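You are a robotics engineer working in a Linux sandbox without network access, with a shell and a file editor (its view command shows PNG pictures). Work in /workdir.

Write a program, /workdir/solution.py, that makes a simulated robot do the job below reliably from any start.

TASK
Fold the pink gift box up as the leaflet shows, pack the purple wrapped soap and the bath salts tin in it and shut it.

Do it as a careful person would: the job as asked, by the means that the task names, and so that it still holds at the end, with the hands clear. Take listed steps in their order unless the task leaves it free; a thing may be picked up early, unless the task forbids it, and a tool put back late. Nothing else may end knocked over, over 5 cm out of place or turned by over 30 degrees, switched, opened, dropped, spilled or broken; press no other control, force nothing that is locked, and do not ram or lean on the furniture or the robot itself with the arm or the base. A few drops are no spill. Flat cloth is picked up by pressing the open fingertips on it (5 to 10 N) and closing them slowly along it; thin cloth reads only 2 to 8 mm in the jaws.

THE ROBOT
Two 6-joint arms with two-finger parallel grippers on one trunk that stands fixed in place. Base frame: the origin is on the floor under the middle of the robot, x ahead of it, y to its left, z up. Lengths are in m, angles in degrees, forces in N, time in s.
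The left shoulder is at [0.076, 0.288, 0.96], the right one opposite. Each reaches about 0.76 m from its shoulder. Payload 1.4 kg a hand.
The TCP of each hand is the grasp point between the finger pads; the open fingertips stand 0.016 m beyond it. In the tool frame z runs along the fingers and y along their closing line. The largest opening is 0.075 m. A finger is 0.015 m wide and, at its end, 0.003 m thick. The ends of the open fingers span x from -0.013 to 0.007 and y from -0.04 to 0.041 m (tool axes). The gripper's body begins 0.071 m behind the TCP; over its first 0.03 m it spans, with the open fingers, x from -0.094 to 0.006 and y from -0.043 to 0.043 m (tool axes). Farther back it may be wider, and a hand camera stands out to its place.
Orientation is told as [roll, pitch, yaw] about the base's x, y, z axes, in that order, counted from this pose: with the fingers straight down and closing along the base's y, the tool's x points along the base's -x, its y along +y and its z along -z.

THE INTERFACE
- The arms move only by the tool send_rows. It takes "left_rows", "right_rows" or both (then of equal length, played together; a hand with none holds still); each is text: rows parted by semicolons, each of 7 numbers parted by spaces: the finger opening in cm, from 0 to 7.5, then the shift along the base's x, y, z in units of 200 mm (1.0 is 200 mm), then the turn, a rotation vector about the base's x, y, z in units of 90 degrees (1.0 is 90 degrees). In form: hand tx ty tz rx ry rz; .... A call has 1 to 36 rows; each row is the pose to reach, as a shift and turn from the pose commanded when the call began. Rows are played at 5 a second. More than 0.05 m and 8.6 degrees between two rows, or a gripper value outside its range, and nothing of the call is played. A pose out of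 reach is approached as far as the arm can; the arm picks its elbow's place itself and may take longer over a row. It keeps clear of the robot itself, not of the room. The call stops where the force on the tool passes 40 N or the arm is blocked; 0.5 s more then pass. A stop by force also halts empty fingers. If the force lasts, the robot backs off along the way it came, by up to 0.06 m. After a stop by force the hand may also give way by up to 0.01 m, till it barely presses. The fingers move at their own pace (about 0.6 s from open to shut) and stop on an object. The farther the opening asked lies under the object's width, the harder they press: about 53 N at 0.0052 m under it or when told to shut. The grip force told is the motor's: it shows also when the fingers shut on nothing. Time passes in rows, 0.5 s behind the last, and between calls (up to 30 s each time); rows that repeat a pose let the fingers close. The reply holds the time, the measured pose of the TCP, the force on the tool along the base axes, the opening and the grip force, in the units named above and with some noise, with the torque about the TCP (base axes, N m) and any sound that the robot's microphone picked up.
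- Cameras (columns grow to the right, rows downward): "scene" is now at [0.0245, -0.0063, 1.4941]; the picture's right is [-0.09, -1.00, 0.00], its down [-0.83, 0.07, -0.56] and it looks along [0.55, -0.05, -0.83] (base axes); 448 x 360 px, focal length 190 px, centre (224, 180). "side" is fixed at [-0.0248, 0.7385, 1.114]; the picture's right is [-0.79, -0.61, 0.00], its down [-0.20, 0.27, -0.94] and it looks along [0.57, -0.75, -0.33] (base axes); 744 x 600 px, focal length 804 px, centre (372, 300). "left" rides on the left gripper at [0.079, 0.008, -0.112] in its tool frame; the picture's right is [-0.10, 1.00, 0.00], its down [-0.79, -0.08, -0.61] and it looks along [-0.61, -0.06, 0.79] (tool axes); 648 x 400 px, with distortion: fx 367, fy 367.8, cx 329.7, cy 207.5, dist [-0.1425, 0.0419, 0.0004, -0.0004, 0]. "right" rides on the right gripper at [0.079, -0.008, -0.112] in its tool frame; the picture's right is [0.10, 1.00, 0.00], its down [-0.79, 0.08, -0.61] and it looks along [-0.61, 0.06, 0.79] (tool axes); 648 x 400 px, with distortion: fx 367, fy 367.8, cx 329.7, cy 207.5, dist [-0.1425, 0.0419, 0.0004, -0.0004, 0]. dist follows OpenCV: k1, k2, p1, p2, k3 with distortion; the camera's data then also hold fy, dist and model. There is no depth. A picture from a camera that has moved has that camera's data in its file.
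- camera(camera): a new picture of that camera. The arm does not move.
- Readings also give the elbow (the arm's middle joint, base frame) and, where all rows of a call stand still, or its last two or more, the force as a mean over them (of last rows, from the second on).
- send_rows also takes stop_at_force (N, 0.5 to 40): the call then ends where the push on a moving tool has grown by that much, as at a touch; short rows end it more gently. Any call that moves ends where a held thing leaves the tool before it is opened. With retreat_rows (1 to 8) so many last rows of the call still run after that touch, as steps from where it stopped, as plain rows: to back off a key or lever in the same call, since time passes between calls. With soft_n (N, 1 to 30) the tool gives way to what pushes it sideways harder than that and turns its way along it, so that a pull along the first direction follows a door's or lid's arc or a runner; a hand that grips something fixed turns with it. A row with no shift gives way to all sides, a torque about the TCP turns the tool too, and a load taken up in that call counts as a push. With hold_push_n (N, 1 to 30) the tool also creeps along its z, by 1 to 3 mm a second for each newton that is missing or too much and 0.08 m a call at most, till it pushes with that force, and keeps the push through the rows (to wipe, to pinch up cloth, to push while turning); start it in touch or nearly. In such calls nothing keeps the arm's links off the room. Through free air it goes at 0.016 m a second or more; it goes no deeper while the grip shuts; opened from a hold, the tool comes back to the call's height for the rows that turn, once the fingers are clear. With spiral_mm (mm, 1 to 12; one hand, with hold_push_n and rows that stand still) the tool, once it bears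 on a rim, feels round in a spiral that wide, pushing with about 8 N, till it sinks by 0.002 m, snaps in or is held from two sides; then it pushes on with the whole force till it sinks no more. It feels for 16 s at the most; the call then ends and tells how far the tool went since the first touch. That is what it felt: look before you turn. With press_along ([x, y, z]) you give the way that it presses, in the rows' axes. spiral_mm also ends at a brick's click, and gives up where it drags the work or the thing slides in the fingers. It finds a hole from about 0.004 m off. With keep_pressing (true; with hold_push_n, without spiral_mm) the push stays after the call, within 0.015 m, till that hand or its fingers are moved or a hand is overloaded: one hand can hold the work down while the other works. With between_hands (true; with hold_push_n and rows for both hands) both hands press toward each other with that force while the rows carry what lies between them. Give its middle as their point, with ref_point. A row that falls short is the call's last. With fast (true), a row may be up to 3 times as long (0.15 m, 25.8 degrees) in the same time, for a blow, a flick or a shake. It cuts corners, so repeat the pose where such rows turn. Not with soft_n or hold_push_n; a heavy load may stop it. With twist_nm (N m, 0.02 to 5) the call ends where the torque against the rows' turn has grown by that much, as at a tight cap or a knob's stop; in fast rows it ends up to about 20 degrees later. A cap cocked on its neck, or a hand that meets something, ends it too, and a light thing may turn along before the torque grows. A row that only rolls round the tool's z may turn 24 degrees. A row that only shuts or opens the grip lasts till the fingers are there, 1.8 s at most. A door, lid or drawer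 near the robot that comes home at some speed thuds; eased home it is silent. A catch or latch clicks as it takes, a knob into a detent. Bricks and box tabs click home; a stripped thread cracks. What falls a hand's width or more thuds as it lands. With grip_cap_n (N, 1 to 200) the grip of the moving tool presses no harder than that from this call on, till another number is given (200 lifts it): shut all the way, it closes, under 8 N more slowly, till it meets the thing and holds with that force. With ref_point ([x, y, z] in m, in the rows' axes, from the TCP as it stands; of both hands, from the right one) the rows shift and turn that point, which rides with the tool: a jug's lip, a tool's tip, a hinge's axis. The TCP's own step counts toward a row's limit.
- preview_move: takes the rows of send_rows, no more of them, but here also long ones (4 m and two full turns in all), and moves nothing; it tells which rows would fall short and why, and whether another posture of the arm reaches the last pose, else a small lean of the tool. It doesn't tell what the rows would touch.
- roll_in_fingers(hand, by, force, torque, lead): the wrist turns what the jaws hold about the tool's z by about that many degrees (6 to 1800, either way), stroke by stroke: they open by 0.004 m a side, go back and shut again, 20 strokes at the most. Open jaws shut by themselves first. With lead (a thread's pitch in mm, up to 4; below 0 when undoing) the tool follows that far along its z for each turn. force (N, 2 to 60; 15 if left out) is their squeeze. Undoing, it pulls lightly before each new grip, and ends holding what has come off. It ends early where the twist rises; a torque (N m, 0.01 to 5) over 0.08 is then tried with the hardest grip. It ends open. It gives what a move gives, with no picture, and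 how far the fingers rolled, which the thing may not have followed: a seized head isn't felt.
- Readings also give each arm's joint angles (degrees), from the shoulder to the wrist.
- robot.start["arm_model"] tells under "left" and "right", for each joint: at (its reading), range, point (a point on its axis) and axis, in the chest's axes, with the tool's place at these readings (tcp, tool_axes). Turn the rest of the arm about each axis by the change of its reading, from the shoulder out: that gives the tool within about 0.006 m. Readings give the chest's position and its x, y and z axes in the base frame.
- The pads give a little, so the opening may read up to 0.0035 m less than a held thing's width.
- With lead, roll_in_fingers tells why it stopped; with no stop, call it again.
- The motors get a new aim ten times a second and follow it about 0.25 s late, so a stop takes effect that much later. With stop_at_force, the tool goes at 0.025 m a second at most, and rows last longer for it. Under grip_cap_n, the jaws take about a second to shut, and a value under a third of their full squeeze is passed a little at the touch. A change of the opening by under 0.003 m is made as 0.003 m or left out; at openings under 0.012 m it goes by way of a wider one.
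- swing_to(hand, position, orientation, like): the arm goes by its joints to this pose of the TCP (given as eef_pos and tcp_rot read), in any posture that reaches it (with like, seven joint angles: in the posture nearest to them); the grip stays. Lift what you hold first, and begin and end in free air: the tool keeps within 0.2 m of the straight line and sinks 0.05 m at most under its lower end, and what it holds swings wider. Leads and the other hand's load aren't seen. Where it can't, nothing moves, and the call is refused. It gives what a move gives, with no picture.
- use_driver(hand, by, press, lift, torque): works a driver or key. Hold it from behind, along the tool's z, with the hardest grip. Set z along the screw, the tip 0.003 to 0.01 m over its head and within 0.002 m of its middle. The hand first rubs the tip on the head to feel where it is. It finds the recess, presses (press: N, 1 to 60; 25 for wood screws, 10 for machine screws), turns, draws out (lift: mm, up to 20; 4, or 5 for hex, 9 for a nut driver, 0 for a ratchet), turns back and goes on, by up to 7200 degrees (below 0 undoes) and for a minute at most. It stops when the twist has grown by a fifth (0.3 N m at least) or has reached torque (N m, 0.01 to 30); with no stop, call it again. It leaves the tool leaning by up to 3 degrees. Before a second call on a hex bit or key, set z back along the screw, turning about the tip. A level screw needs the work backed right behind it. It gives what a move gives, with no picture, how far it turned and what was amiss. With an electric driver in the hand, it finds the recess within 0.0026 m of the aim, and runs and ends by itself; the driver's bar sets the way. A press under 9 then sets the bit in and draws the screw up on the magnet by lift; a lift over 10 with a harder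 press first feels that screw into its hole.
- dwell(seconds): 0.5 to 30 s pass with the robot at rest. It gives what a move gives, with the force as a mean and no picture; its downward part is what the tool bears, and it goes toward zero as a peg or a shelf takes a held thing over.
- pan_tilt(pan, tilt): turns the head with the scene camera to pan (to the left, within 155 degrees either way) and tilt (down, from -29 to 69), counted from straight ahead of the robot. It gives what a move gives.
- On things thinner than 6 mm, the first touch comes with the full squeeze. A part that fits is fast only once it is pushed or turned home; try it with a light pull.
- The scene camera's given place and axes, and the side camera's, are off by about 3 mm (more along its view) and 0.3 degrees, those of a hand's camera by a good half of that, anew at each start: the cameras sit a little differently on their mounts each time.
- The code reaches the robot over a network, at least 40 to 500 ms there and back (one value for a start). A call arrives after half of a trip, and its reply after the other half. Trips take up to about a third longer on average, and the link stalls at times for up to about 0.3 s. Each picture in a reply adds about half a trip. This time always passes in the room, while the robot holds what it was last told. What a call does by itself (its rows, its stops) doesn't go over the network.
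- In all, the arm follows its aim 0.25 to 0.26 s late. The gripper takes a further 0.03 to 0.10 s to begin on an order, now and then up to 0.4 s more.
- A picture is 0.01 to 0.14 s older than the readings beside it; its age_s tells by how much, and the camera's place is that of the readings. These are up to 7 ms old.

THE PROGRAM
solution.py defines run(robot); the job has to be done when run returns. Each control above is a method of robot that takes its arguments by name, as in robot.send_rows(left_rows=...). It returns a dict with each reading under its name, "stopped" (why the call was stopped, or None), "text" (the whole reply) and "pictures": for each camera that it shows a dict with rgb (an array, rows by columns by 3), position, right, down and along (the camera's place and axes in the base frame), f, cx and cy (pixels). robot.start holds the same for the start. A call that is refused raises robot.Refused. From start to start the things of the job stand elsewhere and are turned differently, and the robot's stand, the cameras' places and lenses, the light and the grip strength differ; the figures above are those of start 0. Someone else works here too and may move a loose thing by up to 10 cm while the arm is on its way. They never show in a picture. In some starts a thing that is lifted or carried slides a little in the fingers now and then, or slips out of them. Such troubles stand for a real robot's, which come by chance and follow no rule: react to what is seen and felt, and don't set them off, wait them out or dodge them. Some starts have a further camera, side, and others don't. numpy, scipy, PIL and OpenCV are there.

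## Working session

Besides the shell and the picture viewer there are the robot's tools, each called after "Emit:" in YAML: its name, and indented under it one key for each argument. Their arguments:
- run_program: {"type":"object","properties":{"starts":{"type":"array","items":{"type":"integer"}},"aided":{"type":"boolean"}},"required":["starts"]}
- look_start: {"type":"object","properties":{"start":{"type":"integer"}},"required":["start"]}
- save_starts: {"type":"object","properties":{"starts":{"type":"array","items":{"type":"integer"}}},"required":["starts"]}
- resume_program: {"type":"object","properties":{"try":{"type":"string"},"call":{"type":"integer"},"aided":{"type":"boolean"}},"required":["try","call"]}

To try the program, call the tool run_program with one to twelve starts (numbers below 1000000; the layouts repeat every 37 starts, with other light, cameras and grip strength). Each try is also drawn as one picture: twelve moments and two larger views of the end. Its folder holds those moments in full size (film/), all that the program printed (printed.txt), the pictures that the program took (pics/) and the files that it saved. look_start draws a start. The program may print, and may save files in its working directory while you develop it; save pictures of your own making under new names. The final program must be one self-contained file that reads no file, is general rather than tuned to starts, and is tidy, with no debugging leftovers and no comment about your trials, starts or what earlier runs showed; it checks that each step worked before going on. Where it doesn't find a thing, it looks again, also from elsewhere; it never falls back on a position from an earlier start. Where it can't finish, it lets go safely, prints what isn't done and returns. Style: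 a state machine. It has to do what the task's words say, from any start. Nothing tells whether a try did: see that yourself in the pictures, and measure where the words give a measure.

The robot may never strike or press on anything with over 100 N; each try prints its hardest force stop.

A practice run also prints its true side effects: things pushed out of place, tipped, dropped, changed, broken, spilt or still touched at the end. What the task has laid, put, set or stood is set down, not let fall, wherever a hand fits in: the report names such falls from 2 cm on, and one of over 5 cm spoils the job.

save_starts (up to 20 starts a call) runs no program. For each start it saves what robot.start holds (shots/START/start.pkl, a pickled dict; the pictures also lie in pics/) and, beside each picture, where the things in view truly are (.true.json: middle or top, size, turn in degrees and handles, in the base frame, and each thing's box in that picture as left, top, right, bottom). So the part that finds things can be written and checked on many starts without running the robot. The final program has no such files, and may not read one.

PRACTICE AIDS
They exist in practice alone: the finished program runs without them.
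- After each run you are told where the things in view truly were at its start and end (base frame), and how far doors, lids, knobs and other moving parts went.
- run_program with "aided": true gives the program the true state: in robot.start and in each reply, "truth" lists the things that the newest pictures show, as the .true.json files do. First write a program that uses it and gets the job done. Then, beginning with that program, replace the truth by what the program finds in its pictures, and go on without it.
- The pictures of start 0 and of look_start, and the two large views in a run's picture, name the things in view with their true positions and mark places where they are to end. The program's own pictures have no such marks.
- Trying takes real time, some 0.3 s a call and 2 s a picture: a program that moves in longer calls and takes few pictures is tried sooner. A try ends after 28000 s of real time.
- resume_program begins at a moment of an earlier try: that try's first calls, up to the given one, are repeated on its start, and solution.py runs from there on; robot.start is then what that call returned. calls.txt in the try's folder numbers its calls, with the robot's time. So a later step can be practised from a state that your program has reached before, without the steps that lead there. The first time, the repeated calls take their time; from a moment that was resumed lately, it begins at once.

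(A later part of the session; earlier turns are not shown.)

```bash
cd /workdir; cat src/70_skills.py
```

```text
# ---------------------------------------------------------------- holding and moving the box
# A skill gives plans: the ways of its worker and its holder, then those of later steps that should suit the same place.
# An option o has a flip (which finger is the inner one), a tilt along its crease and a place y (mm) on it.

FLIPS = (1, -1)
TILTS = (-30, -15, 0, 15, 30)


def astride(H, o, plane, point, at=TIP):
    """The tool in a plane that stands on the crease H, with its point at on point (mm outward + 1j mm upward)."""
    F, tilt = bend(plane)[:3, :3], way(o.tilt)
    z, y = -(tilt.real * F[:, 0] + tilt.imag * F[:, 1]), o.flip * F[:, 2]
    R = H[:3, :3] @ np.array([np.cross(y, z), y, z]).T
    return frame(R, apply(H, np.array([point.real, o.y, point.imag]) * MM) - R @ at)


def inner_tip(o, opening):
    return TIP + EY * o.flip * opening / 2


def tip_at(R, point):
    return frame(R, point - R @ TIP)


@functools.cache
def postures():
    return [(lean, turn(np.radians(lean) * np.array([d.real, d.imag, 0])) @ turn(EZ * roll) @ DOWN)
            for lean in (0, 14, 28, 40, 52) for d in way(np.arange(16 if lean else 1) * 22.5) for roll in np.arange(12) * np.pi / 6]


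def fingertip_options():
    """Orientations, in the box's frame, for pushing with the shut fingertips."""
    return [SimpleNamespace(R=R, cost=lean / 300) for lean, R in postures()]


def side_options(sides, places, tilts=(-40, -20, 0, 20, 40)):
    """Grips on side walls. Places and tilts count toward the lid."""
    options = choices(side=sides, flip=FLIPS, tilt=tilts, y=places)
    for o in options:
        o.cost, rearward = abs(o.tilt) / 200, CREASES[o.side][1, 1]
        o.tilt, o.y = o.tilt * rearward, o.y * rearward
    return options


def on_side(box, o):
    return astride(box.hinge(o.side), o, box.angle[o.side], 30 * way(box.angle[o.side]))


def side_ways(options, boxes):
    """Ways to grip a side and keep it while the box passes through these states."""
    def trace(o):
        poses = [on_side(box, o) for box in boxes]
        o.support = apply(poses[0], TIP)
        return [backed(poses[0], 0.045), *poses]

    return Ways(options, trace, [boxes[0], *boxes], 0.026, touch=SIDES)


def take_hold(bench, o, pose_on, opening=0.028):
    bench.approach(o.arm, backed(pose_on(bench.box, o), 0.045), opening)
    o.arm.go(pose_on(bench.box, o), step=0.012, hold=1)
    o.arm.settle(1, 0.0015)
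    o.arm.go(Key(opening=0.0), hold=3)


def let_go(arm, opening=0.022):
    arm.go(Key(opening=opening, push=NONE), hold=2)
    arm.go(backed(arm.aim(), 0.05), step=0.015)


def servo(rig, goals, trims, rounds=3, within=0.003):
    """Moves arms to their keys, and trims their pushes till their fingertips are there."""
    for _ in range(rounds):
        rig.move({arm: [key._replace(push=key.push + trims[arm])] for arm, key in goals.items()}, step=0.004)
        if max(np.linalg.norm(arm.miss()) for arm in goals) < within:
            break
        for arm in goals:
            trims[arm] = np.clip(trims[arm] + arm.miss() * [120, 120, 300], -4, 4)


class Carry:
    """Slides the box over the table, by a side wall or, while it is flat, under the open fingertips."""

    @staticmethod
    def pressing(box, o):
        R = box.place[:3, :3] @ turn(EZ * np.radians(o.roll)) @ turn(EY * np.radians(o.lean)) @ DOWN
        return tip_at(R, box.point(0, 0, 1.5))

    def grips(self, box):
        sides = [name for name in SIDES if box.angle[name] > 60]
        if sides:
            return side_ways(side_options(sides, (0,), np.arange(-40, 41, 20) - box.angle['base'] / 2), [box])

        def trace(o):
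            o.side, o.cost, o.support = None, abs(o.lean) / 150, box.point(0, 0, 0)
            return [self.pressing(box, o)]

        return Ways(choices(roll=range(0, 360, 30), lean=(-40, -20, 0, 20, 40)), trace, [box], 0.075, touch=('base',))

    def do(self, bench, o):
        arm = o.arm
        if o.side:
            take_hold(bench, o, on_side)
            pose = arm.aim()
            arm.go(*(raised(move @ pose, 0.003) for move in o.moves), o.moves[-1] @ pose, step=0.015, turn_step=3.5, carrying=True)
            let_go(arm)
        else:
            bench.approach(arm, raised(self.pressing(bench.box, o), 0.06), 0.075)
            pose = self.pressing(bench.box, o)
            arm.go(raised(pose, 0.01), step=0.015)
            arm.go(pose, Key(push=-9 * EZ), step=0.004)
            drags = np.diff([apply(move @ pose, TIP) for move in o.moves], axis=0)
            arm.go(*(Key(move @ pose, push=-9 * EZ + 3 * drag / (np.linalg.norm(drag) + 0.003))
                     for move, drag in zip(o.moves[1:], drags)), step=0.012, turn_step=2.5, hold=1)
            bench.box = bench.box.at(shift(-arm.miss() * [1, 1, 0]) @ bench.box.place)
            arm.go(Key(arm.pose(), push=-4 * EZ), Key(push=NONE), raised(arm.pose(), 0.07), step=0.015)
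        bench.box = bench.box.at(o.moves[-1] @ bench.box.place)


# ---------------------------------------------------------------- folding

class Stroke:
    """Pins the card with one fingertip and folds a flap with the other.

    A low flap is pinched by its edge, and rises as the hand leans. It springs back by more than half, but after a stroke
    or two it is steep enough to slide on the pad, and the closing finger sweeps it over.
    """
    # Length of the flap, places along it, and how far it must go over in order to rest where it should.
    FLAPS = {'side': (51.2, (-36, -12, 12, 36), 137), 'wing': (43.4, (-12, 0, 12), 166), 'flap': (42.4, (-24, 0, 24), 108)}
    # The hand's outward lean (its dip) when the outer fingertip grazes the table, and when it is beyond the table's edge.
    GRAZE, BEYOND = 2.8, 8
    PATIENCE = 12

    def __init__(self, name):
        self.name, self.label = name, f'fold the {name}'
        self.length, self.places, self.top = self.FLAPS[name.split()[-1]]

    def edge(self, angle, behind):
        """The flap's edge as seen from a pin that is so far behind the crease (mm outward + 1j mm upward)."""
        return (self.length - 1.5j) * way(angle) + behind - 1.5j

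    def behind(self, angle, opening):
        return opening - self.edge(angle, 0).real

    @staticmethod
    def rest(angle):
        """Where a flap comes to rest that was folded so far."""
        return 0.62 * (angle - 10)

    def lift(self, start, dip, most, behind):
        """Steps of the flap's angle, the hand's lean and its opening (mm), while the edge sticks to the pad."""
        angles = np.linspace(start, start + 75, 151)
        edges = self.edge(angles, behind)
        leans = np.degrees(np.angle(edges) - np.arcsin(np.clip((edges[0] * way(dip)).imag / np.abs(edges), -1, 1)))
        return np.c_[angles, leans, (edges * way(-leans)).real][leans <= most][::-10][::-1]

    def sweep(self, start, most, behind):
        """The same while the edge slides up the pad, till at last the fingertip bears on the flap's back."""
        steps = []
        for angle in np.linspace(start, self.top, int(max(self.top - start, 0) / 5) + 2):
            lean = np.clip(angle - 80, 0, most)
            opening = (self.edge(angle, behind) * way(-lean)).real
            if angle > 90 + lean:
                opening = (behind * way(angle).imag + 1.5 + 1.5 * way(angle).real) / way(angle - lean).imag
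            if steps and (opening < 7 or angle > 90 + lean and abs(opening * way(lean) - behind) < 13):
                break
            steps.append((angle, lean, opening))
        return np.array(steps)

    def pin(self, box):
        return -23 * EZ - 4 * box.hinge(self.name)[:3, 0]

    def key(self, box, o, lean, opening, height=0, wider=0):
        pose = astride(box.hinge(self.name), o, 90 + lean, -o.behind - 0.3 * wider + 1.5j, inner_tip(o, (opening + wider) * MM))
        return Key(backed(pose, height * MM), (opening + wider) * MM)

    def opened(self, box, o, height=0):
        """The open hand astride the flap."""
        opening = self.edge(box.angle[self.name], o.behind).real
        return self.key(box, o, -o.dip, opening, height, min(74.5 - opening, 18))

    def hovering(self, box, o):
        return self.opened(box, o, 32 + self.edge(box.angle[self.name], 0).imag)

    def plans(self, bench):
        box, mosts = bench.box, (20, 28, 36, 44)
        start, H = box.angle[self.name], box.hinge(self.name)
        behind, dips = min(52, self.behind(start, 64)), (0,) if start > 20 else (self.GRAZE, self.BEYOND)
        paths = {(dip, most): self.sweep(start, most, behind) if start > 25 else self.lift(start, dip, most, behind)
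                 for dip in dips for most in mosts}

        def trace(o):
            o.behind, path = behind, paths[o.dip, o.most]
            gain = self.rest(path[-1, 0]) - start
            o.cost = abs(o.tilt) / 150 + abs(o.y) / 500 + o.most / 1000
            o.cost += (self.top - path[-1, 0]) / 60 if start > 25 else np.interp(gain, (2, 5, 9, 17), (3, 0.6, 0.3, 0))
            pin, near, far = (apply(H, np.array([(x - behind, o.y + y, 0) for y in (-7, 7)]) * MM) for x in (0, 60, 76))
            o.support = [pin.mean(0), far.mean(0)] if o.dip == self.GRAZE else pin
            if o.dip == self.BEYOND:
                o.void = near
            return [self.hovering(box, o).pose, *(self.key(box, o, *path[i, 1:]).pose for i in (0, len(path) // 2, -1))]

        return [[Ways(choices(flip=FLIPS, tilt=TILTS, y=self.places, dip=dips, most=mosts), trace, [box] * 4, 0.065,
                      skip=family(self.name) | {parent(self.name)}, press=self.pin(box))]]

    def felt(self, box, o):
        """The hand's lean, and how far its pin is behind the crease (mm), as the arm's readings have them."""
        pose = inv(box.hinge(self.name)) @ o.arm.pose()
        return np.degrees(np.arctan2(pose[0, 2], -pose[2, 2])), -apply(pose, inner_tip(o, o.arm.width()))[0] / MM

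    def pin_down(self, box, o, aim):
        """Sets the pin on the card. A grazing fingertip is trimmed till it is on the table, yet light enough to slide."""
        arm, lean = o.arm, -o.dip
        arm.go(self.opened(box, o, 8)._replace(push=NONE), step=0.015, hold=1)
        arm.settle(1, 0.002)
        arm.contact = inner_tip(o, arm.opening)
        arm.go(self.opened(box, o), Key(push=self.pin(box)), step=0.004)
        o.behind += np.clip(self.felt(box, o)[1] - o.behind, -6, 7)
        NOTE('down', self, o, box)
        for _ in range(4 if o.dip == self.GRAZE else 0):
            error = aim - self.felt(box, o)[0]
            if abs(error) > 0.6:
                lean += np.clip(error, -0.9, 0.9)
                arm.go(self.key(box, o, lean, arm.opening / MM))
        return lean

    def squeeze(self, box, o, steps, **options):
        """Moves through steps of lean and opening while the pad bears on the edge with a force that the pin can hold."""
        o.arm.contact = inner_tip(o, steps[0][1] * MM)
        keys = [self.key(box, o, lean, opening)._replace(opening=(opening - 7) * MM) for lean, opening in steps]
        o.arm.go(*keys, step=0.02, turn_step=8, grip_cap_n=10, **options)

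    def do(self, bench, o):
        arm = o.arm
        bench.approach(arm, *self.hovering(bench.box, o)[:2])
        box, start = bench.box, bench.box.angle[self.name]
        lean = self.pin_down(box, o, bench.random.uniform(-1.9, -1.3))
        bench.expect({self.name: start}, high=50)
        if start < 42:
            self.squeeze(box, o, [(lean, self.edge(start if o.dip else 52, o.behind).real)], hold=4 if o.dip else 7)
            NOTE('seize', self, o, box)
        if start >= 42 or not o.dip and arm.width() / MM < self.edge(48, o.behind).real:
            path = self.sweep(max(start, 65), o.most, o.behind)
            arm.contact = inner_tip(o, path[:, 2].mean() * MM)
            arm.go(*(self.key(box, o, *step) for step in path[:, 1:]), step=0.02, turn_step=8, hold=2, grip_cap_n=200)
        else:
            o.behind = np.clip(self.behind(start, arm.width() / MM), o.behind - 5, o.behind + 5)
            path = self.lift(start, o.dip, o.most, o.behind)
            self.squeeze(box, o, path[1:, 1:], hold=1)
        top, lean, opening = path[-1]
        NOTE(f'top {top:.0f}', self, o, box)
        bench.expect({self.name: max(start, self.rest(top))}, high=20)
        bench.rig.wait(15 if top > self.top - 15 else 4)
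        back = np.linspace((lean, opening), (min(lean, 12), min(self.edge(start, o.behind).real + 15, 74)), 7)[1:]
        arm.go(*(self.key(box, o, *step) for step in back), Key(push=NONE), self.key(box, o, *back[-1], 70))


class Ear:
    """One hand holds the opposite side while the other turns an ear in."""
    PATIENCE = 4

    def __init__(self, name, top):
        self.name, self.top, self.label = name, top, f'fold the {name}'

    def on_ear(self, box, o, angle=None):
        angle = box.angle[self.name] if angle is None else angle
        return astride(box.hinge(self.name), o, angle, 44 * way(angle))

    def plans(self, bench):
        box, up = bench.box, np.sign(bench.box.hinge(self.name)[2, 1])
        angles = np.linspace(box.angle[self.name], self.top, 6)

        def trace(o):
            poses = [self.on_ear(box, o, angle) for angle in angles]
            # The finger that ends between the ear and the side needs room there, and more if its broad half is toward the crease.
            broad = poses[0][:3, 0] @ (box.hinge(self.name) @ bend(angles[0]))[:3, 0] > 0
            from_crease = 44 + 26 / np.tan(np.radians(o.tilt * up)) - (15 if broad else 6.5)
            o.cost = abs(o.tilt * up - 85) / 100 + float(shortfall((from_crease * way(self.top).imag - 9) / 3))
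            return [backed(poses[0], 0.045), *poses]

        worker = Ways(choices(flip=FLIPS, tilt=up * np.array([55, 65, 75, 85, 95, 105, 115]), y=[3 * up]), trace, [box] * 7, 0.02,
                      skip=(self.name, parent(self.name)))
        return [[worker, side_ways(side_options([opposite(parent(self.name))], (-25, 0, 20)), [box])]]

    def do(self, bench, o, holder):
        take_hold(bench, holder, on_side)
        take_hold(bench, o, self.on_ear, 0.024)
        box, rest = bench.box, 0.56 * self.top
        bench.expect({self.name: rest}, high=20)
        o.arm.go(*(self.on_ear(box, o, angle) for angle in np.linspace(box.angle[self.name], self.top, 30)[1:]), hold=1)
        bench.rig.wait(15)
        o.arm.go(*(self.on_ear(box, o, angle) for angle in np.linspace(self.top, rest, 12)[1:]))
        let_go(o.arm, 0.02)
        let_go(holder.arm)


def drag_down(arm):
    """Lets the pads slide down the doubled front wall, so that they take its tabs into their slots."""
    arm.go(Key(opening=0.0), hold=6, grip_cap_n=22)
    arm.go(Key(push=-26 * EZ), hold=2)
    arm.go(Key(arm.pose(), push=NONE))


class RollFront:
    """Raises the front wall and rolls it over the ears, in one sweep of a fingertip.

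    A step is the inner fingertip's place (mm), the hand's plane, its opening (mm) and its push, all round the front crease.
    """
    label, PATIENCE = 'roll the front wall in', 5
    ROLLED = dict(zip(FRONT, (90, 76, 103)))
    SPRUNG = [dict(zip(FRONT, (wall, curl, curl))) for wall in (25, 47, 68) for curl in (5, 28, 52, 85)]
    SQUEEZE = (-10 + 10j, 90, 7, -4j)

    @staticmethod
    def curled(box):
        return box.angle['wall top'] + box.angle['inner wall'] > 70

    @staticmethod
    def over(curl):
        reach, opening = (np.interp(curl, (0, 45, 105, 120, 150), values) for values in ((36, 36, 36, 37, 44), (0, 55, 55, 52, 37)))
        return 51.1j + 6.7 * way(90 + curl / 2) + (reach - 3j) * way(90 + curl), 90, opening, 5j * way(90 + curl)

    @staticmethod
    def cupping(wall, off=0, back=0):
        """The outer fingertip is behind a curled wall, and the inner one on the curl."""
        plane = max(45, wall - 12)
        outer = (np.interp(wall - plane, (3, 12), (44, 37)) - (3 + off) * 1j) * way(wall) + back * way(plane)
        return outer + (48 + off) * way(plane + 90), plane, 45 + off, 2.5j * way(wall) * (not off)

    def steps(self, box):
        """The steps that get behind the wall, those that raise it most of the way, and those that bring its top over."""
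        wall = box.angle['front wall']
        if self.curled(box):
            return ([self.cupping(wall, 6, back) for back in (50, 20, 0)], [self.cupping(a) for a in np.linspace(wall, 78, 5)],
                    [self.cupping(a) for a in (84, 91)])
        up = [((90 - 3j) * way(a), 55 + 35 * max(0, a - 30) / 60, 0, 2.2j * way(a)) for a in range(15, 91, 15)]
        return ([(point, 55, 0, 0) for point in (150 + 60j, 135 + 40j, 115 + 14j, 88 + 8j)], up[:5],
                up[5:] + [self.over(curl) for curl in range(15, 91, 15)])

    @staticmethod
    def key(H, o, point, plane, opening, push):
        pose = astride(H, o, plane, point, inner_tip(o, (opening + 3) * MM))
        return Key(pose, opening * MM, H[:3, :3] @ [np.real(push), 0, np.imag(push)])

    def plans(self, bench):
        box, (under, up, over) = bench.box, self.steps(bench.box)
        sweep = [under[0], under[-1], up[2], over[0], self.over(60), self.over(105), self.SQUEEZE]

        def trace(o):
            o.cost = abs(o.tilt) / 60 + abs(o.y) / 150
            return [self.key(box.hinge('front wall'), o, *step).pose for step in sweep]

        worker = Ways(choices(flip=FLIPS, tilt=TILTS, y=(-30, -15, 0, 15, 30)), trace, [box] * len(sweep), 0.045,
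                      skip=(*FRONT, *FRONT_EARS, 'base'))
        holds = side_options(SIDES, (0, 10, 20))
        for o in holds:
            o.cost += max(72 - box.angle[opposite(o.side)], 0) / 8 * (box.angle[opposite(o.side)] < box.angle[o.side])
        upright = box.bent({**dict.fromkeys(SIDES + FRONT_EARS, 89), 'front wall': 90, 'wall top': 90, 'inner wall': 0})
        return [[worker, side_ways(holds, [box, box.bent({'base': 10}), upright])]]

    def do(self, bench, o, holder):
        """The held side leans out, so that the rising wall gets under its ear, and is then stood up for the roll."""
        def place():
            moved = other.pose() @ inv(other.aim()) @ offset @ box.place
            return lying(*moved[:2, 3], heading(moved))

        def keys(*steps):
            return [self.key(box.at(place()).hinge('front wall'), o, *step) for step in steps]

        arm, other, curled = o.arm, holder.arm, self.curled(bench.box)
        take_hold(bench, holder, on_side)
        bench.box = bench.box.bent({holder.side: 85 if curled else 73})
        other.go(Key(on_side(bench.box, holder), push=-2 * EZ), step=0.005)
        bench.approach(arm, *self.key(bench.box.hinge('front wall'), o, *self.steps(bench.box)[0][0])[:2])
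        box, level, offset = bench.box, other.aim(), other.aim() @ inv(other.pose())
        under, up, over = self.steps(box)
        bench.expect({**self.ROLLED, **dict.fromkeys(FRONT_EARS + SIDES, 88)},
                     *({**dict.fromkeys(FRONT_EARS + SIDES, 77), **front} for front in self.SPRUNG),
                     {name: box.angle[name] for name in FRONT + FRONT_EARS + SIDES}, low=-10, high=10)
        under = keys(*under[1:])
        if box.angle['front wall'] < 20:
            other.go(box.bent({'base': 10}).frames['base'] @ inv(box.frames['base']) @ level, turn_step=3, hold=1)
        arm.go(*under, step=0.012)
        other.go(level, Key(push=-10 * EZ), turn_step=3)
        arm.go(*keys(*up), step=0.008)
        other.go(on_side(box.bent({holder.side: 89}), holder) @ inv(on_side(box, holder)) @ level, turn_step=3)
        arm.go(*keys(*over), step=0.008, hold=1)
        for curl in (105, 120, 135, 150):
            for down in (5, 5, 8, 12, 16, 20):
                arm.go(*keys((*self.over(curl)[:3], -1j * down)), step=0.008, hold=1)
                if arm.miss()[2] > -0.005:
                    break
                arm.go(*keys((*self.over(curl - 25)[:3], -2j)), step=0.008)
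        for down in (4, 8, 12):
            arm.go(*keys((*self.SQUEEZE[:3], -1j * down)), step=0.004)
            arm.go(Key(opening=0.0, push=NONE), hold=4)
            if arm.width() < 0.012:
                drag_down(arm)
                break
            arm.go(*keys(self.over(150)), step=0.008)
        let_go(arm, 0.03)
        bench.box = bench.box.at(place())
        let_go(other)


class LockFront:
    """Presses on the rolled wall till its tabs are home. While they have not clicked, it is squeezed first."""
    label, PATIENCE = 'click the front wall home', 5

    @staticmethod
    def pose(box, o, point):
        return astride(box.hinge('front wall'), o, 90, point)

    def plans(self, bench):
        def trace(o):
            o.cost, o.support = abs(o.tilt) / 50, bench.box.point(0, -67, 0)
            return [self.pose(bench.box, o, -4 + height * 1j) for height in (90, 55, 12)]

        return [[Ways(choices(flip=FLIPS, tilt=TILTS, y=[0]), trace, [bench.box] * 3, 0.03, skip=FRONT + FRONT_EARS)]]

    def do(self, bench, o):
        def pose(point):
            return self.pose(bench.box, o, point)

        arm, across = o.arm, bench.box.place[:3, 1]
        bench.approach(arm, pose(-4 + 90j), 0.036)
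        bench.expect(dict.fromkeys(FRONT, 90), RollFront.ROLLED, *RollFront.SPRUNG, low=-20, high=20)
        if bench.rig.clicks < 2:
            arm.go(pose(-4 + 60j), pose(-3.4 + 14j), step=0.012, hold=1)
            arm.settle()
            drag_down(arm)
            bench.box = bench.box.at(shift((apply(arm.pose(), TIP) - bench.box.point(0, -68.1, 0)) @ across * across) @ bench.box.place)
            arm.go(Key(opening=0.024), hold=2)
        arm.go(pose(-4 + 70j), Key(opening=0.0), hold=3, step=0.015, grip_cap_n=200)
        arm.go(pose(-5 + 57j), step=0.005, hold=1)
        arm.settle()
        arm.go(pose(-5 + 53j), step=0.003)
        for force in (10, 20):
            arm.go(Key(push=-force * EZ), hold=2)
        arm.go(Key(push=NONE), pose(-5 + 100j))
        bench.pressed += 1


class RaiseBack:
    """Folds the back wall up by pinning the lid and tipping the rest over onto it. The lid stays flat for its own folds."""
    label, PATIENCE = 'fold the back wall up', 4

    @staticmethod
    def tipped(box, angle):
        return box.bent({'base': angle, 'back wall': 0, 'lid': 0})

    def pushing(self, box, o, angle, off=0):
        R = box.place[:3, :3] @ turn(-EX * np.radians(0.4 * angle)) @ o.R
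        return tip_at(R, self.tipped(box, angle).behind('front wall', 0, -107.5, off))

    @staticmethod
    def pinning(box, o, height=0):
        return tip_at(box.place[:3, :3] @ o.R, box.point(0, 200, 1.5 + height, 'lid'))

    def plans(self, bench):
        box = bench.box
        angles = np.linspace(box.angle['base'] + box.angle['back wall'], 90, 5)

        def pin(o):
            o.support = box.point(0, 200, 0)
            return [self.pinning(box, o, 60), self.pinning(self.tipped(box, 90), o)]

        worker = Ways(fingertip_options(), lambda o: [self.pushing(box, o, angles[0], 25), *(self.pushing(box, o, a) for a in angles)],
                      [self.tipped(box, a) for a in (angles[0], *angles)], 0.0, touch=FRONT)
        return [[worker, Ways(fingertip_options()[::2], pin, [box, self.tipped(box, 90)], 0.0, touch=('lid',))]]

    def do(self, bench, o, holder):
        arm, other = o.arm, holder.arm
        bench.approach(other, self.pinning(bench.box, holder, 60), 0.0)
        box = bench.box
        start = box.angle['base'] + box.angle['back wall']
        states = [box.bent({'back wall': box.angle['back wall'] * t, 'lid': box.angle['lid'] * t}) for t in (1, 0.7, 0.4, 0)]
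        other.go(self.pinning(box, holder, 8), step=0.02)
        other.go(*(self.pinning(state, holder) for state in states), Key(push=-15 * EZ), step=0.005)
        bench.box = self.tipped(box, start)
        bench.approach(arm, self.pushing(box, o, start, 25), 0.0)
        box = bench.box
        bench.fixed['back wall'] = 0
        bench.expect({'base': 50, 'lid': 1}, {'base': 0, 'back wall': 40, 'lid': 3}, low=-20, high=20)

        def key(angle):
            return Key(self.pushing(box, o, angle), push=self.tipped(box, angle).frames['base'][:3, 1] * (1 + 5 * angle / 90))

        arm.go(*(key(angle) for angle in np.linspace(start, 90, 10)), step=0.01)
        servo(bench.rig, {arm: key(91)}, {arm: NONE}, 5)
        bench.rig.wait(25)
        arm.go(*(Key(self.pushing(box, o, angle), push=NONE) for angle in (80, 65, 50, 40)), self.pushing(box, o, 40, 30), step=0.01)
        other.go(Key(push=NONE), self.pinning(box, holder, 60), step=0.02)


class SetDown:
    """Stands the tipped box on its base again."""
    label, PATIENCE = 'stand the box on its base', 3

    @staticmethod
    def states(box, count):
        return [box.bent({'base': box.angle['base'] * (1 - t), 'back wall': box.angle['base'] * t}) for t in np.linspace(0, 1, count)]

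    def plans(self, bench):
        return [[side_ways(side_options(SIDES, (-20, 0), (-45, -35, -25, -15)), self.states(bench.box, 3))]]

    def do(self, bench, o):
        take_hold(bench, o, on_side)
        states = self.states(bench.box, 8)
        bench.fixed['base'], bench.box = 0, states[-1]
        bench.expect({name: bench.box.angle[name] for name in ('back wall', 'lid')}, states[0].angle, low=-20, high=10)
        o.arm.go(*(on_side(state, o) for state in states[1:]), turn_step=3, hold=1)
        let_go(o.arm)
```

```bash
cd /workdir; cat dev/part.sh; dev/part.sh 090_start15 276 312 '' 210
```

```text
#!/bin/bash
# part.sh run from to [exclude] [width]: log lines by call number
awk -v a=$2 -v b=$3 '{n=substr($1,2)+0; if (n>=a && n<=b) print}' /workdir/runs/$1/out.txt | grep -v "${4:-explain\|glance\|SEEN\|register\|  cal }" | sed 's/ c[0-9]*\]/]/; s/  */ /g; s/ tilt 0//; s/ yaw / y/' | cut -c1-${5:-170}
[276 t851] TRUE 428,101,722 y-12.0 rs=74 rfe=63 rbe=87 ls=74 lfe=62 lbe=88
[276 t851] == WORK roll the front wall in right flip=1 tilt=0 y=0 cost=0.04 | left side=left side flip=1 tilt=-40.00 y=-20.00 cost=0.25
[281 t876] take:476 l miss 2,-1,2 w28 F 0,1,2 
[282 t877] sett:797 l miss 2,-2,1 w28 F 1,0,0 
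[283 t879] take:478 l miss -1,0,-1 w2 F 0,1,0 427,101,722
[284 t880] do:788 l miss -1,0,0 w2 p 0,0,-2 F 0,-1,0 426,102,722 y=-11.0 ls=73
[287 t889] do:797 l miss 0,-2,1 w2 p 0,0,-2 F -3,0,6 426,103,733 y=-12.0 t=10 bw=10
[288 t892] do:798 r miss 0,5,3 w0 F -2,-3,2 426,104,733
[289 t894] do:799 l miss 1,-2,1 w2 p 0,0,-10 F 1,1,9 427,104,728 y=-11.0 t=5 fw=9 wt=5 iw=4 bw=2 ls=78
[290 t898] do:800 r miss -1,-5,1 w0 p 0,2,1 F -5,-4,-1 428,104,723 t=1 fw=72 wt=9 iw=8 rs=69 rfe=82 ls=74 lfe=83 bw=0
[291 t900] do:801 l miss 0,-3,2 w2 p 0,0,-10 F -2,0,11 wt=8 iw=7 ls=90 lfe=88
[292 t904] do:802 r miss 1,2,1 w55 p 0,0,-5 F -3,-4,4 428,105,721 t=0 fw=90 wt=75 iw=14 rs=86 rfe=105 ls=89 lfe=90
[293 t905] do:805 r miss 1,3,3 w55 p 0,0,-5 F 0,0,5 428,105,722 wt=89 iw=19 rs=89 rfe=92
[294 t907] do:805 r miss 0,0,2 w52 p 0,0,-5 F 1,1,6 wt=94 iw=26 rs=90
[295 t908] do:805 r miss -2,-5,13 w44 p 0,0,-5 F 2,3,2 t=1 wt=95 iw=39 rfe=90 ls=90
[296 t910] do:805 r miss -1,2,11 w38 p 0,0,-5 F 6,5,4 427,105,722 t=0 fw=89 wt=93 iw=61 rs=89 ls=89
[297 t912] do:810 r miss -1,4,5 w8 p 0,0,-4 F -2,-1,3 427,106,721 y=-10.0 fw=90 wt=70 iw=110 rs=88
[298 t914] do:811 r miss -1,3,4 w8 F -1,0,-3 427,106,722
[299 t916] drag:714 r miss -1,3,4 w8 F -1,-1,-2 
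[300 t919] drag:715 r miss -1,4,7 w8 p 0,0,-26 F 2,2,17 427,106,721
[301 t922] drag:716 r miss -1,0,-2 w8 F -7,-6,3 
[302 t924] let_:482 r miss 1,5,-3 w30 F 1,0,2 iw=109
[303 t925] let_:483 r miss -5,-1,0 w30 F 4,4,-1 y=-11.0 fw=81 wt=54 iw=66 rs=87 rfe=89 lfe=89
[304 t928] let_:482 l miss 6,-4,7 w22 F -1,-1,-1 427,106,722 ls=87
[305 t929] let_:483 l miss 1,0,0 w22 F 0,-1,-1 
[308 t944] stopped: stopped in row 24 (right hand): the held thing left the tool; the commanded pose is now th
[308 t944] ['heard: thud']
```

```bash
cd /workdir; cat src/40_motion.py; diff <(sed -n '/^class RollFront/,/^class RaiseBack/p' runs/089_start11/solution.py) /dev/null | cut -c3- | head -130
```

```text
# ---------------------------------------------------------------- moving the arms

HOME = {hand: frame(DOWN, (0.30, y, 0.95)) for hand, y in zip(HANDS, (0.42, -0.42))}

# A point of a move: the tool's pose, the opening (m) and the force (N) to push with. None keeps what was.
Key = collections.namedtuple('Key', 'pose opening push', defaults=(None, None, None))


def camera_pose(picture):
    return frame(square([picture['right'], picture['down'], picture['along']]), picture['position'])


def backed(pose, distance):
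    return pose @ shift(-EZ * distance)


def raised(pose, height):
    return shift(EZ * height) @ pose


def tip_gap(A, B):
    return gap(A @ shift(TIP), B @ shift(TIP))


def steps_in(change, step, turn_step):
    return max(np.linalg.norm(change[:3]) / step, np.degrees(np.linalg.norm(change[3:])) / turn_step)


def between(a, b, t):
    """The key that lies at t on the fingertips' straight way from a to b."""
    d = tip_gap(b.pose, a.pose) * t
    return Key(shift(d[:3]) @ about(apply(a.pose, TIP), d[3:]) @ a.pose, b.opening, a.push + (b.push - a.push) * t)


class Arm:
    """One arm: its calibration, and what it has been told."""

    def __init__(self, rig, hand):
        start = rig.reading
        self.rig, self.hand = rig, hand
        self.nominal = self.chain = Chain(start['arm_model'][hand], np.array(start['chest position']))
        self.calibrated = None
        self.mount = self.lens = inv(self.read()) @ camera_pose(start['pictures'][hand])
        self.sight = View(start['pictures'][hand], self.mount)
        self.hide(self.sight, 0.04, np.eye(4))
        # In the tool frame: the point that pushes, and the corners of what the hand carries.
        self.contact, self.load = TIP, None
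        self.stop()

    def stop(self):
        """Takes the place where the arm is for the one that it was sent to."""
        self.commanded, self.goal, self.opening = self.read(), self.joints(), min(self.width(), 0.075)
        self.push, self.lag, self.adrift = NONE, np.zeros(6), True

    def read(self):
        return frame(from_rpy(self.rig.reading[self.hand + '_tcp_rot']), self.rig.reading[self.hand + '_eef_pos'])

    def width(self):
        return max(self.rig.reading[self.hand + '_grip_width'], 0)

    def grip(self):
        return self.rig.reading[self.hand + '_grip_force']

    def joints(self):
        return self.nominal.solve([self.read()])[0][0]

    def pose(self):
        return self.chain.poses(self.joints())[0]

    def aim(self):
        return self.chain.poses(self.goal)[0]

    def miss(self):
        """From where the point of contact is to where it should be."""
        return apply(self.aim(), self.contact) - apply(self.pose(), self.contact)

    def go(self, *keys, **options):
        self.rig.move({self: keys}, **options)

    def swing(self, pose):
        """Goes to a pose in free air, after which the robot's command is known exactly."""
        joints = self.chain.solve([pose])[0][0]
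        target = self.nominal.poses(joints)[0]
        self.rig.call('swing_to', hand=self.hand, position=target[:3, 3].tolist(),
                      orientation=to_rpy(target[:3, :3]).tolist(), like=np.insert(np.degrees(joints), 2, 0).tolist())
        self.commanded, self.goal, self.lag, self.adrift = target, joints, np.zeros(6), False

    def settle(self, tries=2, within=0.0008):
        """Leans each joint against its friction till the tool is at its aim."""
        for _ in range(tries):
            if np.linalg.norm(self.miss()) < within:
                break
            joints = self.joints()
            error, lead = self.goal - joints, self.nominal.solve([self.commanded])[0][0] - joints
            size = np.where(error * lead > 0, np.clip(np.abs(lead), 0.6 * LAG, 2 * LAG), 0.8 * LAG)
            self.lag = np.where(np.abs(error) > np.radians(0.04), np.sign(error) * size, 0.5 * lead)
            self.go(Key())

    def lead(self, joints, key):
        """By how much the joints must be sent on to push as a key says, or as hard as the robot lets them."""
        (lead,), (far,) = self.chain.yields(joints, key.push, self.contact)
        return lead * min(1, MOST_LEAD / far)

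    def commands(self, keys):
        """What to tell the robot so that the tool passes these keys and pushes as they say."""
        path, short = self.chain.solve([key.pose for key in keys])
        beyond = np.abs(np.clip(path, self.chain.low, self.chain.high) - path)
        if short.max() > 0.015 or beyond.max() > 0.2 or np.abs(np.diff(np.r_[[self.goal], path], axis=0)).max() > 0.7:
            raise Setback(f'the {self.hand} arm cannot follow')
        leads = []
        for joints, key in zip(path, keys):
            change = joints - self.goal
            self.lag = np.where(np.abs(change) > 1e-4, np.clip(self.lag + 3 * change, -LAG, LAG), self.lag)
            self.goal, self.opening, self.push = joints, key.opening, key.push
            leads.append(self.lag + (self.lead(joints, key) if key.push.any() else 0))
        poses = self.nominal.poses(np.clip(path + leads, self.chain.low + 0.03, self.chain.high - 0.03))
        return [Key(pose, key.opening, NONE) for pose, key in zip(poses, keys)]

    def hide(self, view, opening, tool):
        for part in hand_parts(round(opening, 3))[:3]:
            view.hide(apply(tool, part))

    def hide_whole(self, view):
        joints = self.joints()
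        for part in hand_parts(round(self.width(), 3)):
            view.hide(apply(self.pose(), part), 8)
        places = [apply(T[0], p) for T, p in zip(self.chain.links(joints), self.chain.point)]
        ball = np.r_[np.eye(3), -np.eye(3)] * 0.05
        for a, b in zip(places[1:], places[2:]):
            view.hide(np.r_[a + ball, b + ball], 2)

    def picture(self):
        picture = self.rig.call('camera', camera=self.hand)['pictures'][self.hand]
        joints = self.nominal.solve([camera_pose(picture) @ inv(self.mount)])[0][0]
        tool = self.chain.poses(joints)[0]
        view = View(picture, tool @ self.lens)
        view.joints = joints
        self.hide(view, self.width(), tool)
        view.hide(SHELF.grid(12))
        self.rig.arms[OTHER[self.hand]].hide_whole(view)
        return view


class Rig:
    """The robot, with its newest readings and a count of the clicks that it has heard."""

    def __init__(self, robot):
        self.robot, self.reading, self.clicks = robot, robot.start, 0
        self.arms = {hand: Arm(self, hand) for hand in HANDS}

    def call(self, name, **arguments):
        try:
            reply = getattr(self.robot, name)(**arguments)
        except self.robot.Refused as refusal:
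            raise Setback(f'{name} was refused: {refusal}') from None
        if 'left_eef_pos' in reply:
            self.reading = reply
        self.clicks += ' '.join(re.findall('heard:.*', reply['text'])).count('click')
        return reply

    def wait(self, seconds):
        self.call('dwell', seconds=seconds)

    def picture(self):
        picture = self.call('camera', camera='scene')['pictures']['scene']
        view = View(picture, camera_pose(picture))
        for arm in self.arms.values():
            arm.hide_whole(view)
        return view

    def move(self, keys, step=0.03, turn_step=6.0, hold=0, carrying=False, **options):
        """Takes one or both arms through their keys, in rows of at most step (m) and turn_step (degrees)."""
        now = {arm: Key(arm.aim(), arm.opening, arm.push) for arm in keys}
        paths = {arm: [] for arm in keys}
        for stage in zip(*keys.values()):
            stage = [key if isinstance(key, Key) else Key(key) for key in stage]
            then = {arm: Key(*(old if new is None else new for old, new in zip(now[arm], key)))
                    for arm, key in zip(keys, stage)}
            count = int(max(max(steps_in(tip_gap(then[arm].pose, now[arm].pose), step, turn_step),
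                                np.linalg.norm(then[arm].push - now[arm].push) / 3) for arm in keys)) + 1
            for arm in keys:
                paths[arm] += [between(now[arm], then[arm], (i + 1) / count) for i in range(count)]
            now = then
        try:
            self.play({arm: arm.commands(path + path[-1:] * hold) for arm, path in paths.items()}, carrying, options)
        except Setback:
            for arm in keys:
                arm.stop()
            raise

    def play(self, commands, carrying, options):
        queue = collections.deque(zip(*commands.values()))
        while queue:
            rows, last = [], [Key(arm.commanded, None, NONE) for arm in commands]
            while queue and len(rows) < 36:
                if max(steps_in(gap(b.pose, a.pose), 0.049, 8.5) for a, b in zip(last, queue[0])) > 1:
                    queue.appendleft([between(a, b, 0.5) for a, b in zip(last, queue[0])])
                else:
                    last = queue.popleft()
                    rows.append(last)
            text = {}
            for arm, column in zip(commands, zip(*rows)):
                numbers = [(np.clip(key.opening * 100, 0, 7.5), *gap(key.pose, arm.commanded) / np.repeat([0.2, np.pi / 2], 3))
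                           for key in column]
                text[arm.hand + '_rows'] = '; '.join(' '.join(f'{x:.5f}' for x in row) for row in numbers)
            reply = self.call('send_rows', **text, **options)
            stopped = reply['stopped']
            for arm, key in zip(commands, last):
                arm.commanded = arm.read() if stopped else key.pose
                arm.adrift |= bool(stopped) or 'out of reach' in reply['text']
            if stopped and (carrying or 'left the tool' not in stopped):
                raise Setback(stopped.split(';')[0])
            if stopped:
                queue.extendleft(rows[max(int(re.search(r'row (\d+)', stopped)[1]) - 1, 0):][::-1])
112d0
class RollFront:
    """Raises the front wall and rolls it over the ears, in one sweep of a fingertip."""
    label, PATIENCE = 'roll the front wall in', 4
    ROLLED, SPRUNG = dict(zip(FRONT, (90, 73, 105))), dict(zip(FRONT, (51, 46, 61)))

    def __init__(self):
        # The inner fingertip's place (mm), the hand's plane, its opening (mm) and its push, all round the front crease.
        self.under = [(150 + 60j, 55, 0, 0), (135 + 40j, 55, 0, 0), (115 + 14j, 55, 0, 0), (88 + 8j, 55, 0, 0)]
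        self.up = [((90 - 3j) * way(a), 55 + 35 * max(0, a - 30) / 60, 0, 2.2j * way(a)) for a in range(15, 91, 15)]
        self.over = [(51.1j + 6.7 * way(90 + a / 2) + (36 - 3j) * way(90 + a), 90, opening, 5j * way(90 + a))
                     for a, opening in zip(range(15, 151, 15), (20, 40, 55, 55, 55, 55, 55, 51, 43, 33))]

    @staticmethod
    def key(H, o, point, plane, opening, push):
        pose = astride(H, o, plane, point, inner_tip(o, (opening + 3) * MM))
        return Key(pose, opening * MM, H[:3, :3] @ [np.real(push), 0, np.imag(push)])

    def plans(self, bench):
        box = bench.box
        sweep = [self.under[0], self.under[3], self.up[2], self.up[5], self.over[3], self.over[6], (-10 + 16j, 90, 7, 0)]

        def trace(o):
            o.cost = abs(o.tilt) / 100 + abs(o.y) / 200
            return [self.key(box.hinge('front wall'), o, *step).pose for step in sweep]

        worker = Ways(choices(flip=FLIPS, tilt=TILTS, y=(-30, -15, 0, 15, 30)), trace, [box] * len(sweep), 0.045,
                      skip=(*FRONT, *FRONT_EARS, 'base'))
        upright = box.bent(dict.fromkeys(SIDES, 89))
        states = [box, box.bent({'base': 10}), upright.bent({**dict.fromkeys(FRONT_EARS, 90), 'front wall': 90, 'wall top': 90, 'inner wall': 0})]
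        return [[worker, side_ways(side_options(SIDES, (0, 10, 20)), states)]]

    def do(self, bench, o, holder):
        """The held side leans out, so that the rising wall gets under its ear, and is then stood up for the roll."""
        arm, other = o.arm, holder.arm
        take_hold(bench, holder, on_side)
        bench.box = bench.box.bent({holder.side: 73})
        other.go(Key(on_side(bench.box, holder), push=-2 * EZ), step=0.005)
        bench.approach(arm, self.key(bench.box.hinge('front wall'), o, *self.under[0]).pose, 0.0)
        box, level, offset = bench.box, other.aim(), other.aim() @ inv(other.pose())
        bench.expect({**self.ROLLED, **dict.fromkeys(FRONT_EARS + SIDES, 88)}, self.SPRUNG, dict(zip(FRONT, (45, 5, 5))),
                     {name: box.angle[name] for name in FRONT + FRONT_EARS + SIDES}, low=-10, high=10)

        def place():
            moved = other.pose() @ inv(other.aim()) @ offset @ box.place
            return lying(*moved[:2, 3], heading(moved))

        def keys(steps):
            return [self.key(box.at(place()).hinge('front wall'), o, *step) for step in steps]

        under = keys(self.under[1:])
        other.go(box.bent({'base': 10}).frames['base'] @ inv(box.frames['base']) @ level, turn_step=3, hold=1)
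        arm.go(*under, step=0.012)
        other.go(level, Key(push=-10 * EZ), turn_step=3)
        arm.go(*keys(self.up[:5]), step=0.008)
        other.go(on_side(box.bent({holder.side: 89}), holder) @ inv(on_side(box, holder)) @ level, turn_step=3)
        arm.go(*keys(self.up[5:] + self.over[:6]), step=0.008, hold=1)
        down = 5
        for point, plane, opening, _ in self.over[6:]:
            for _ in range(5):
                arm.go(*keys([(point, plane, opening, -1j * down)]), step=0.008, hold=1)
                if arm.miss()[2] > -0.004:
                    break
                down = min(down + 3, 18)
            down = min(down, 8)
        arm.go(*keys([(-10 + 16j, 90, 7, -4j)]), step=0.004)
        arm.go(Key(opening=0.0, push=NONE), hold=4)
        let_go(arm, 0.03)
        bench.box = bench.box.at(place())
        let_go(other)


class LockFront:
    """Squeezes the rolled wall till its tabs find their slots, then presses them home."""
    label, PATIENCE = 'click the front wall home', 5

    @staticmethod
    def pose(box, o, point):
        return astride(box.hinge('front wall'), o, 90, point)

    def plans(self, bench):
        def trace(o):
            o.cost, o.support = abs(o.tilt) / 50, bench.box.point(0, -67, 0)
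            return [self.pose(bench.box, o, -4 + height * 1j) for height in (90, 55, 12)]

        return [[Ways(choices(flip=FLIPS, tilt=TILTS, y=[0]), trace, [bench.box] * 3, 0.03, skip=FRONT + FRONT_EARS)]]

    def do(self, bench, o):
        def pose(point):
            return self.pose(bench.box, o, point)

        arm = o.arm
        bench.approach(arm, pose(-4 + 90j), 0.036)
        bench.expect(dict.fromkeys(FRONT, 90), RollFront.ROLLED, RollFront.SPRUNG, low=-20, high=20)
        arm.go(pose(-4 + 60j), pose(-3.4 + 12j), step=0.012, hold=1)
        arm.settle()
        for force in (15, 25):
            arm.go(Key(opening=0.0), hold=8, grip_cap_n=force)
            arm.go(Key(push=-10 * EZ), hold=2)
            felt = -arm.miss() @ bench.box.place[:3, 1] * bench.box.place[:3, 1]
            arm.go(Key(push=NONE), Key(opening=0.024), hold=2)
        bench.box = bench.box.at(shift(felt) @ bench.box.place)
        arm.go(pose(-4 + 70j), Key(opening=0.0), hold=3, step=0.015, grip_cap_n=200)
        arm.go(pose(-5.5 + 57j), step=0.005, hold=1)
        arm.settle()
        arm.go(pose(-5.5 + 53j), step=0.003)
        for force in (10, 20, 28):
            arm.go(Key(push=-force * EZ), hold=2)
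        arm.go(Key(push=NONE), pose(-5.5 + 100j))
        bench.pressed += 1


class RaiseBack:
```

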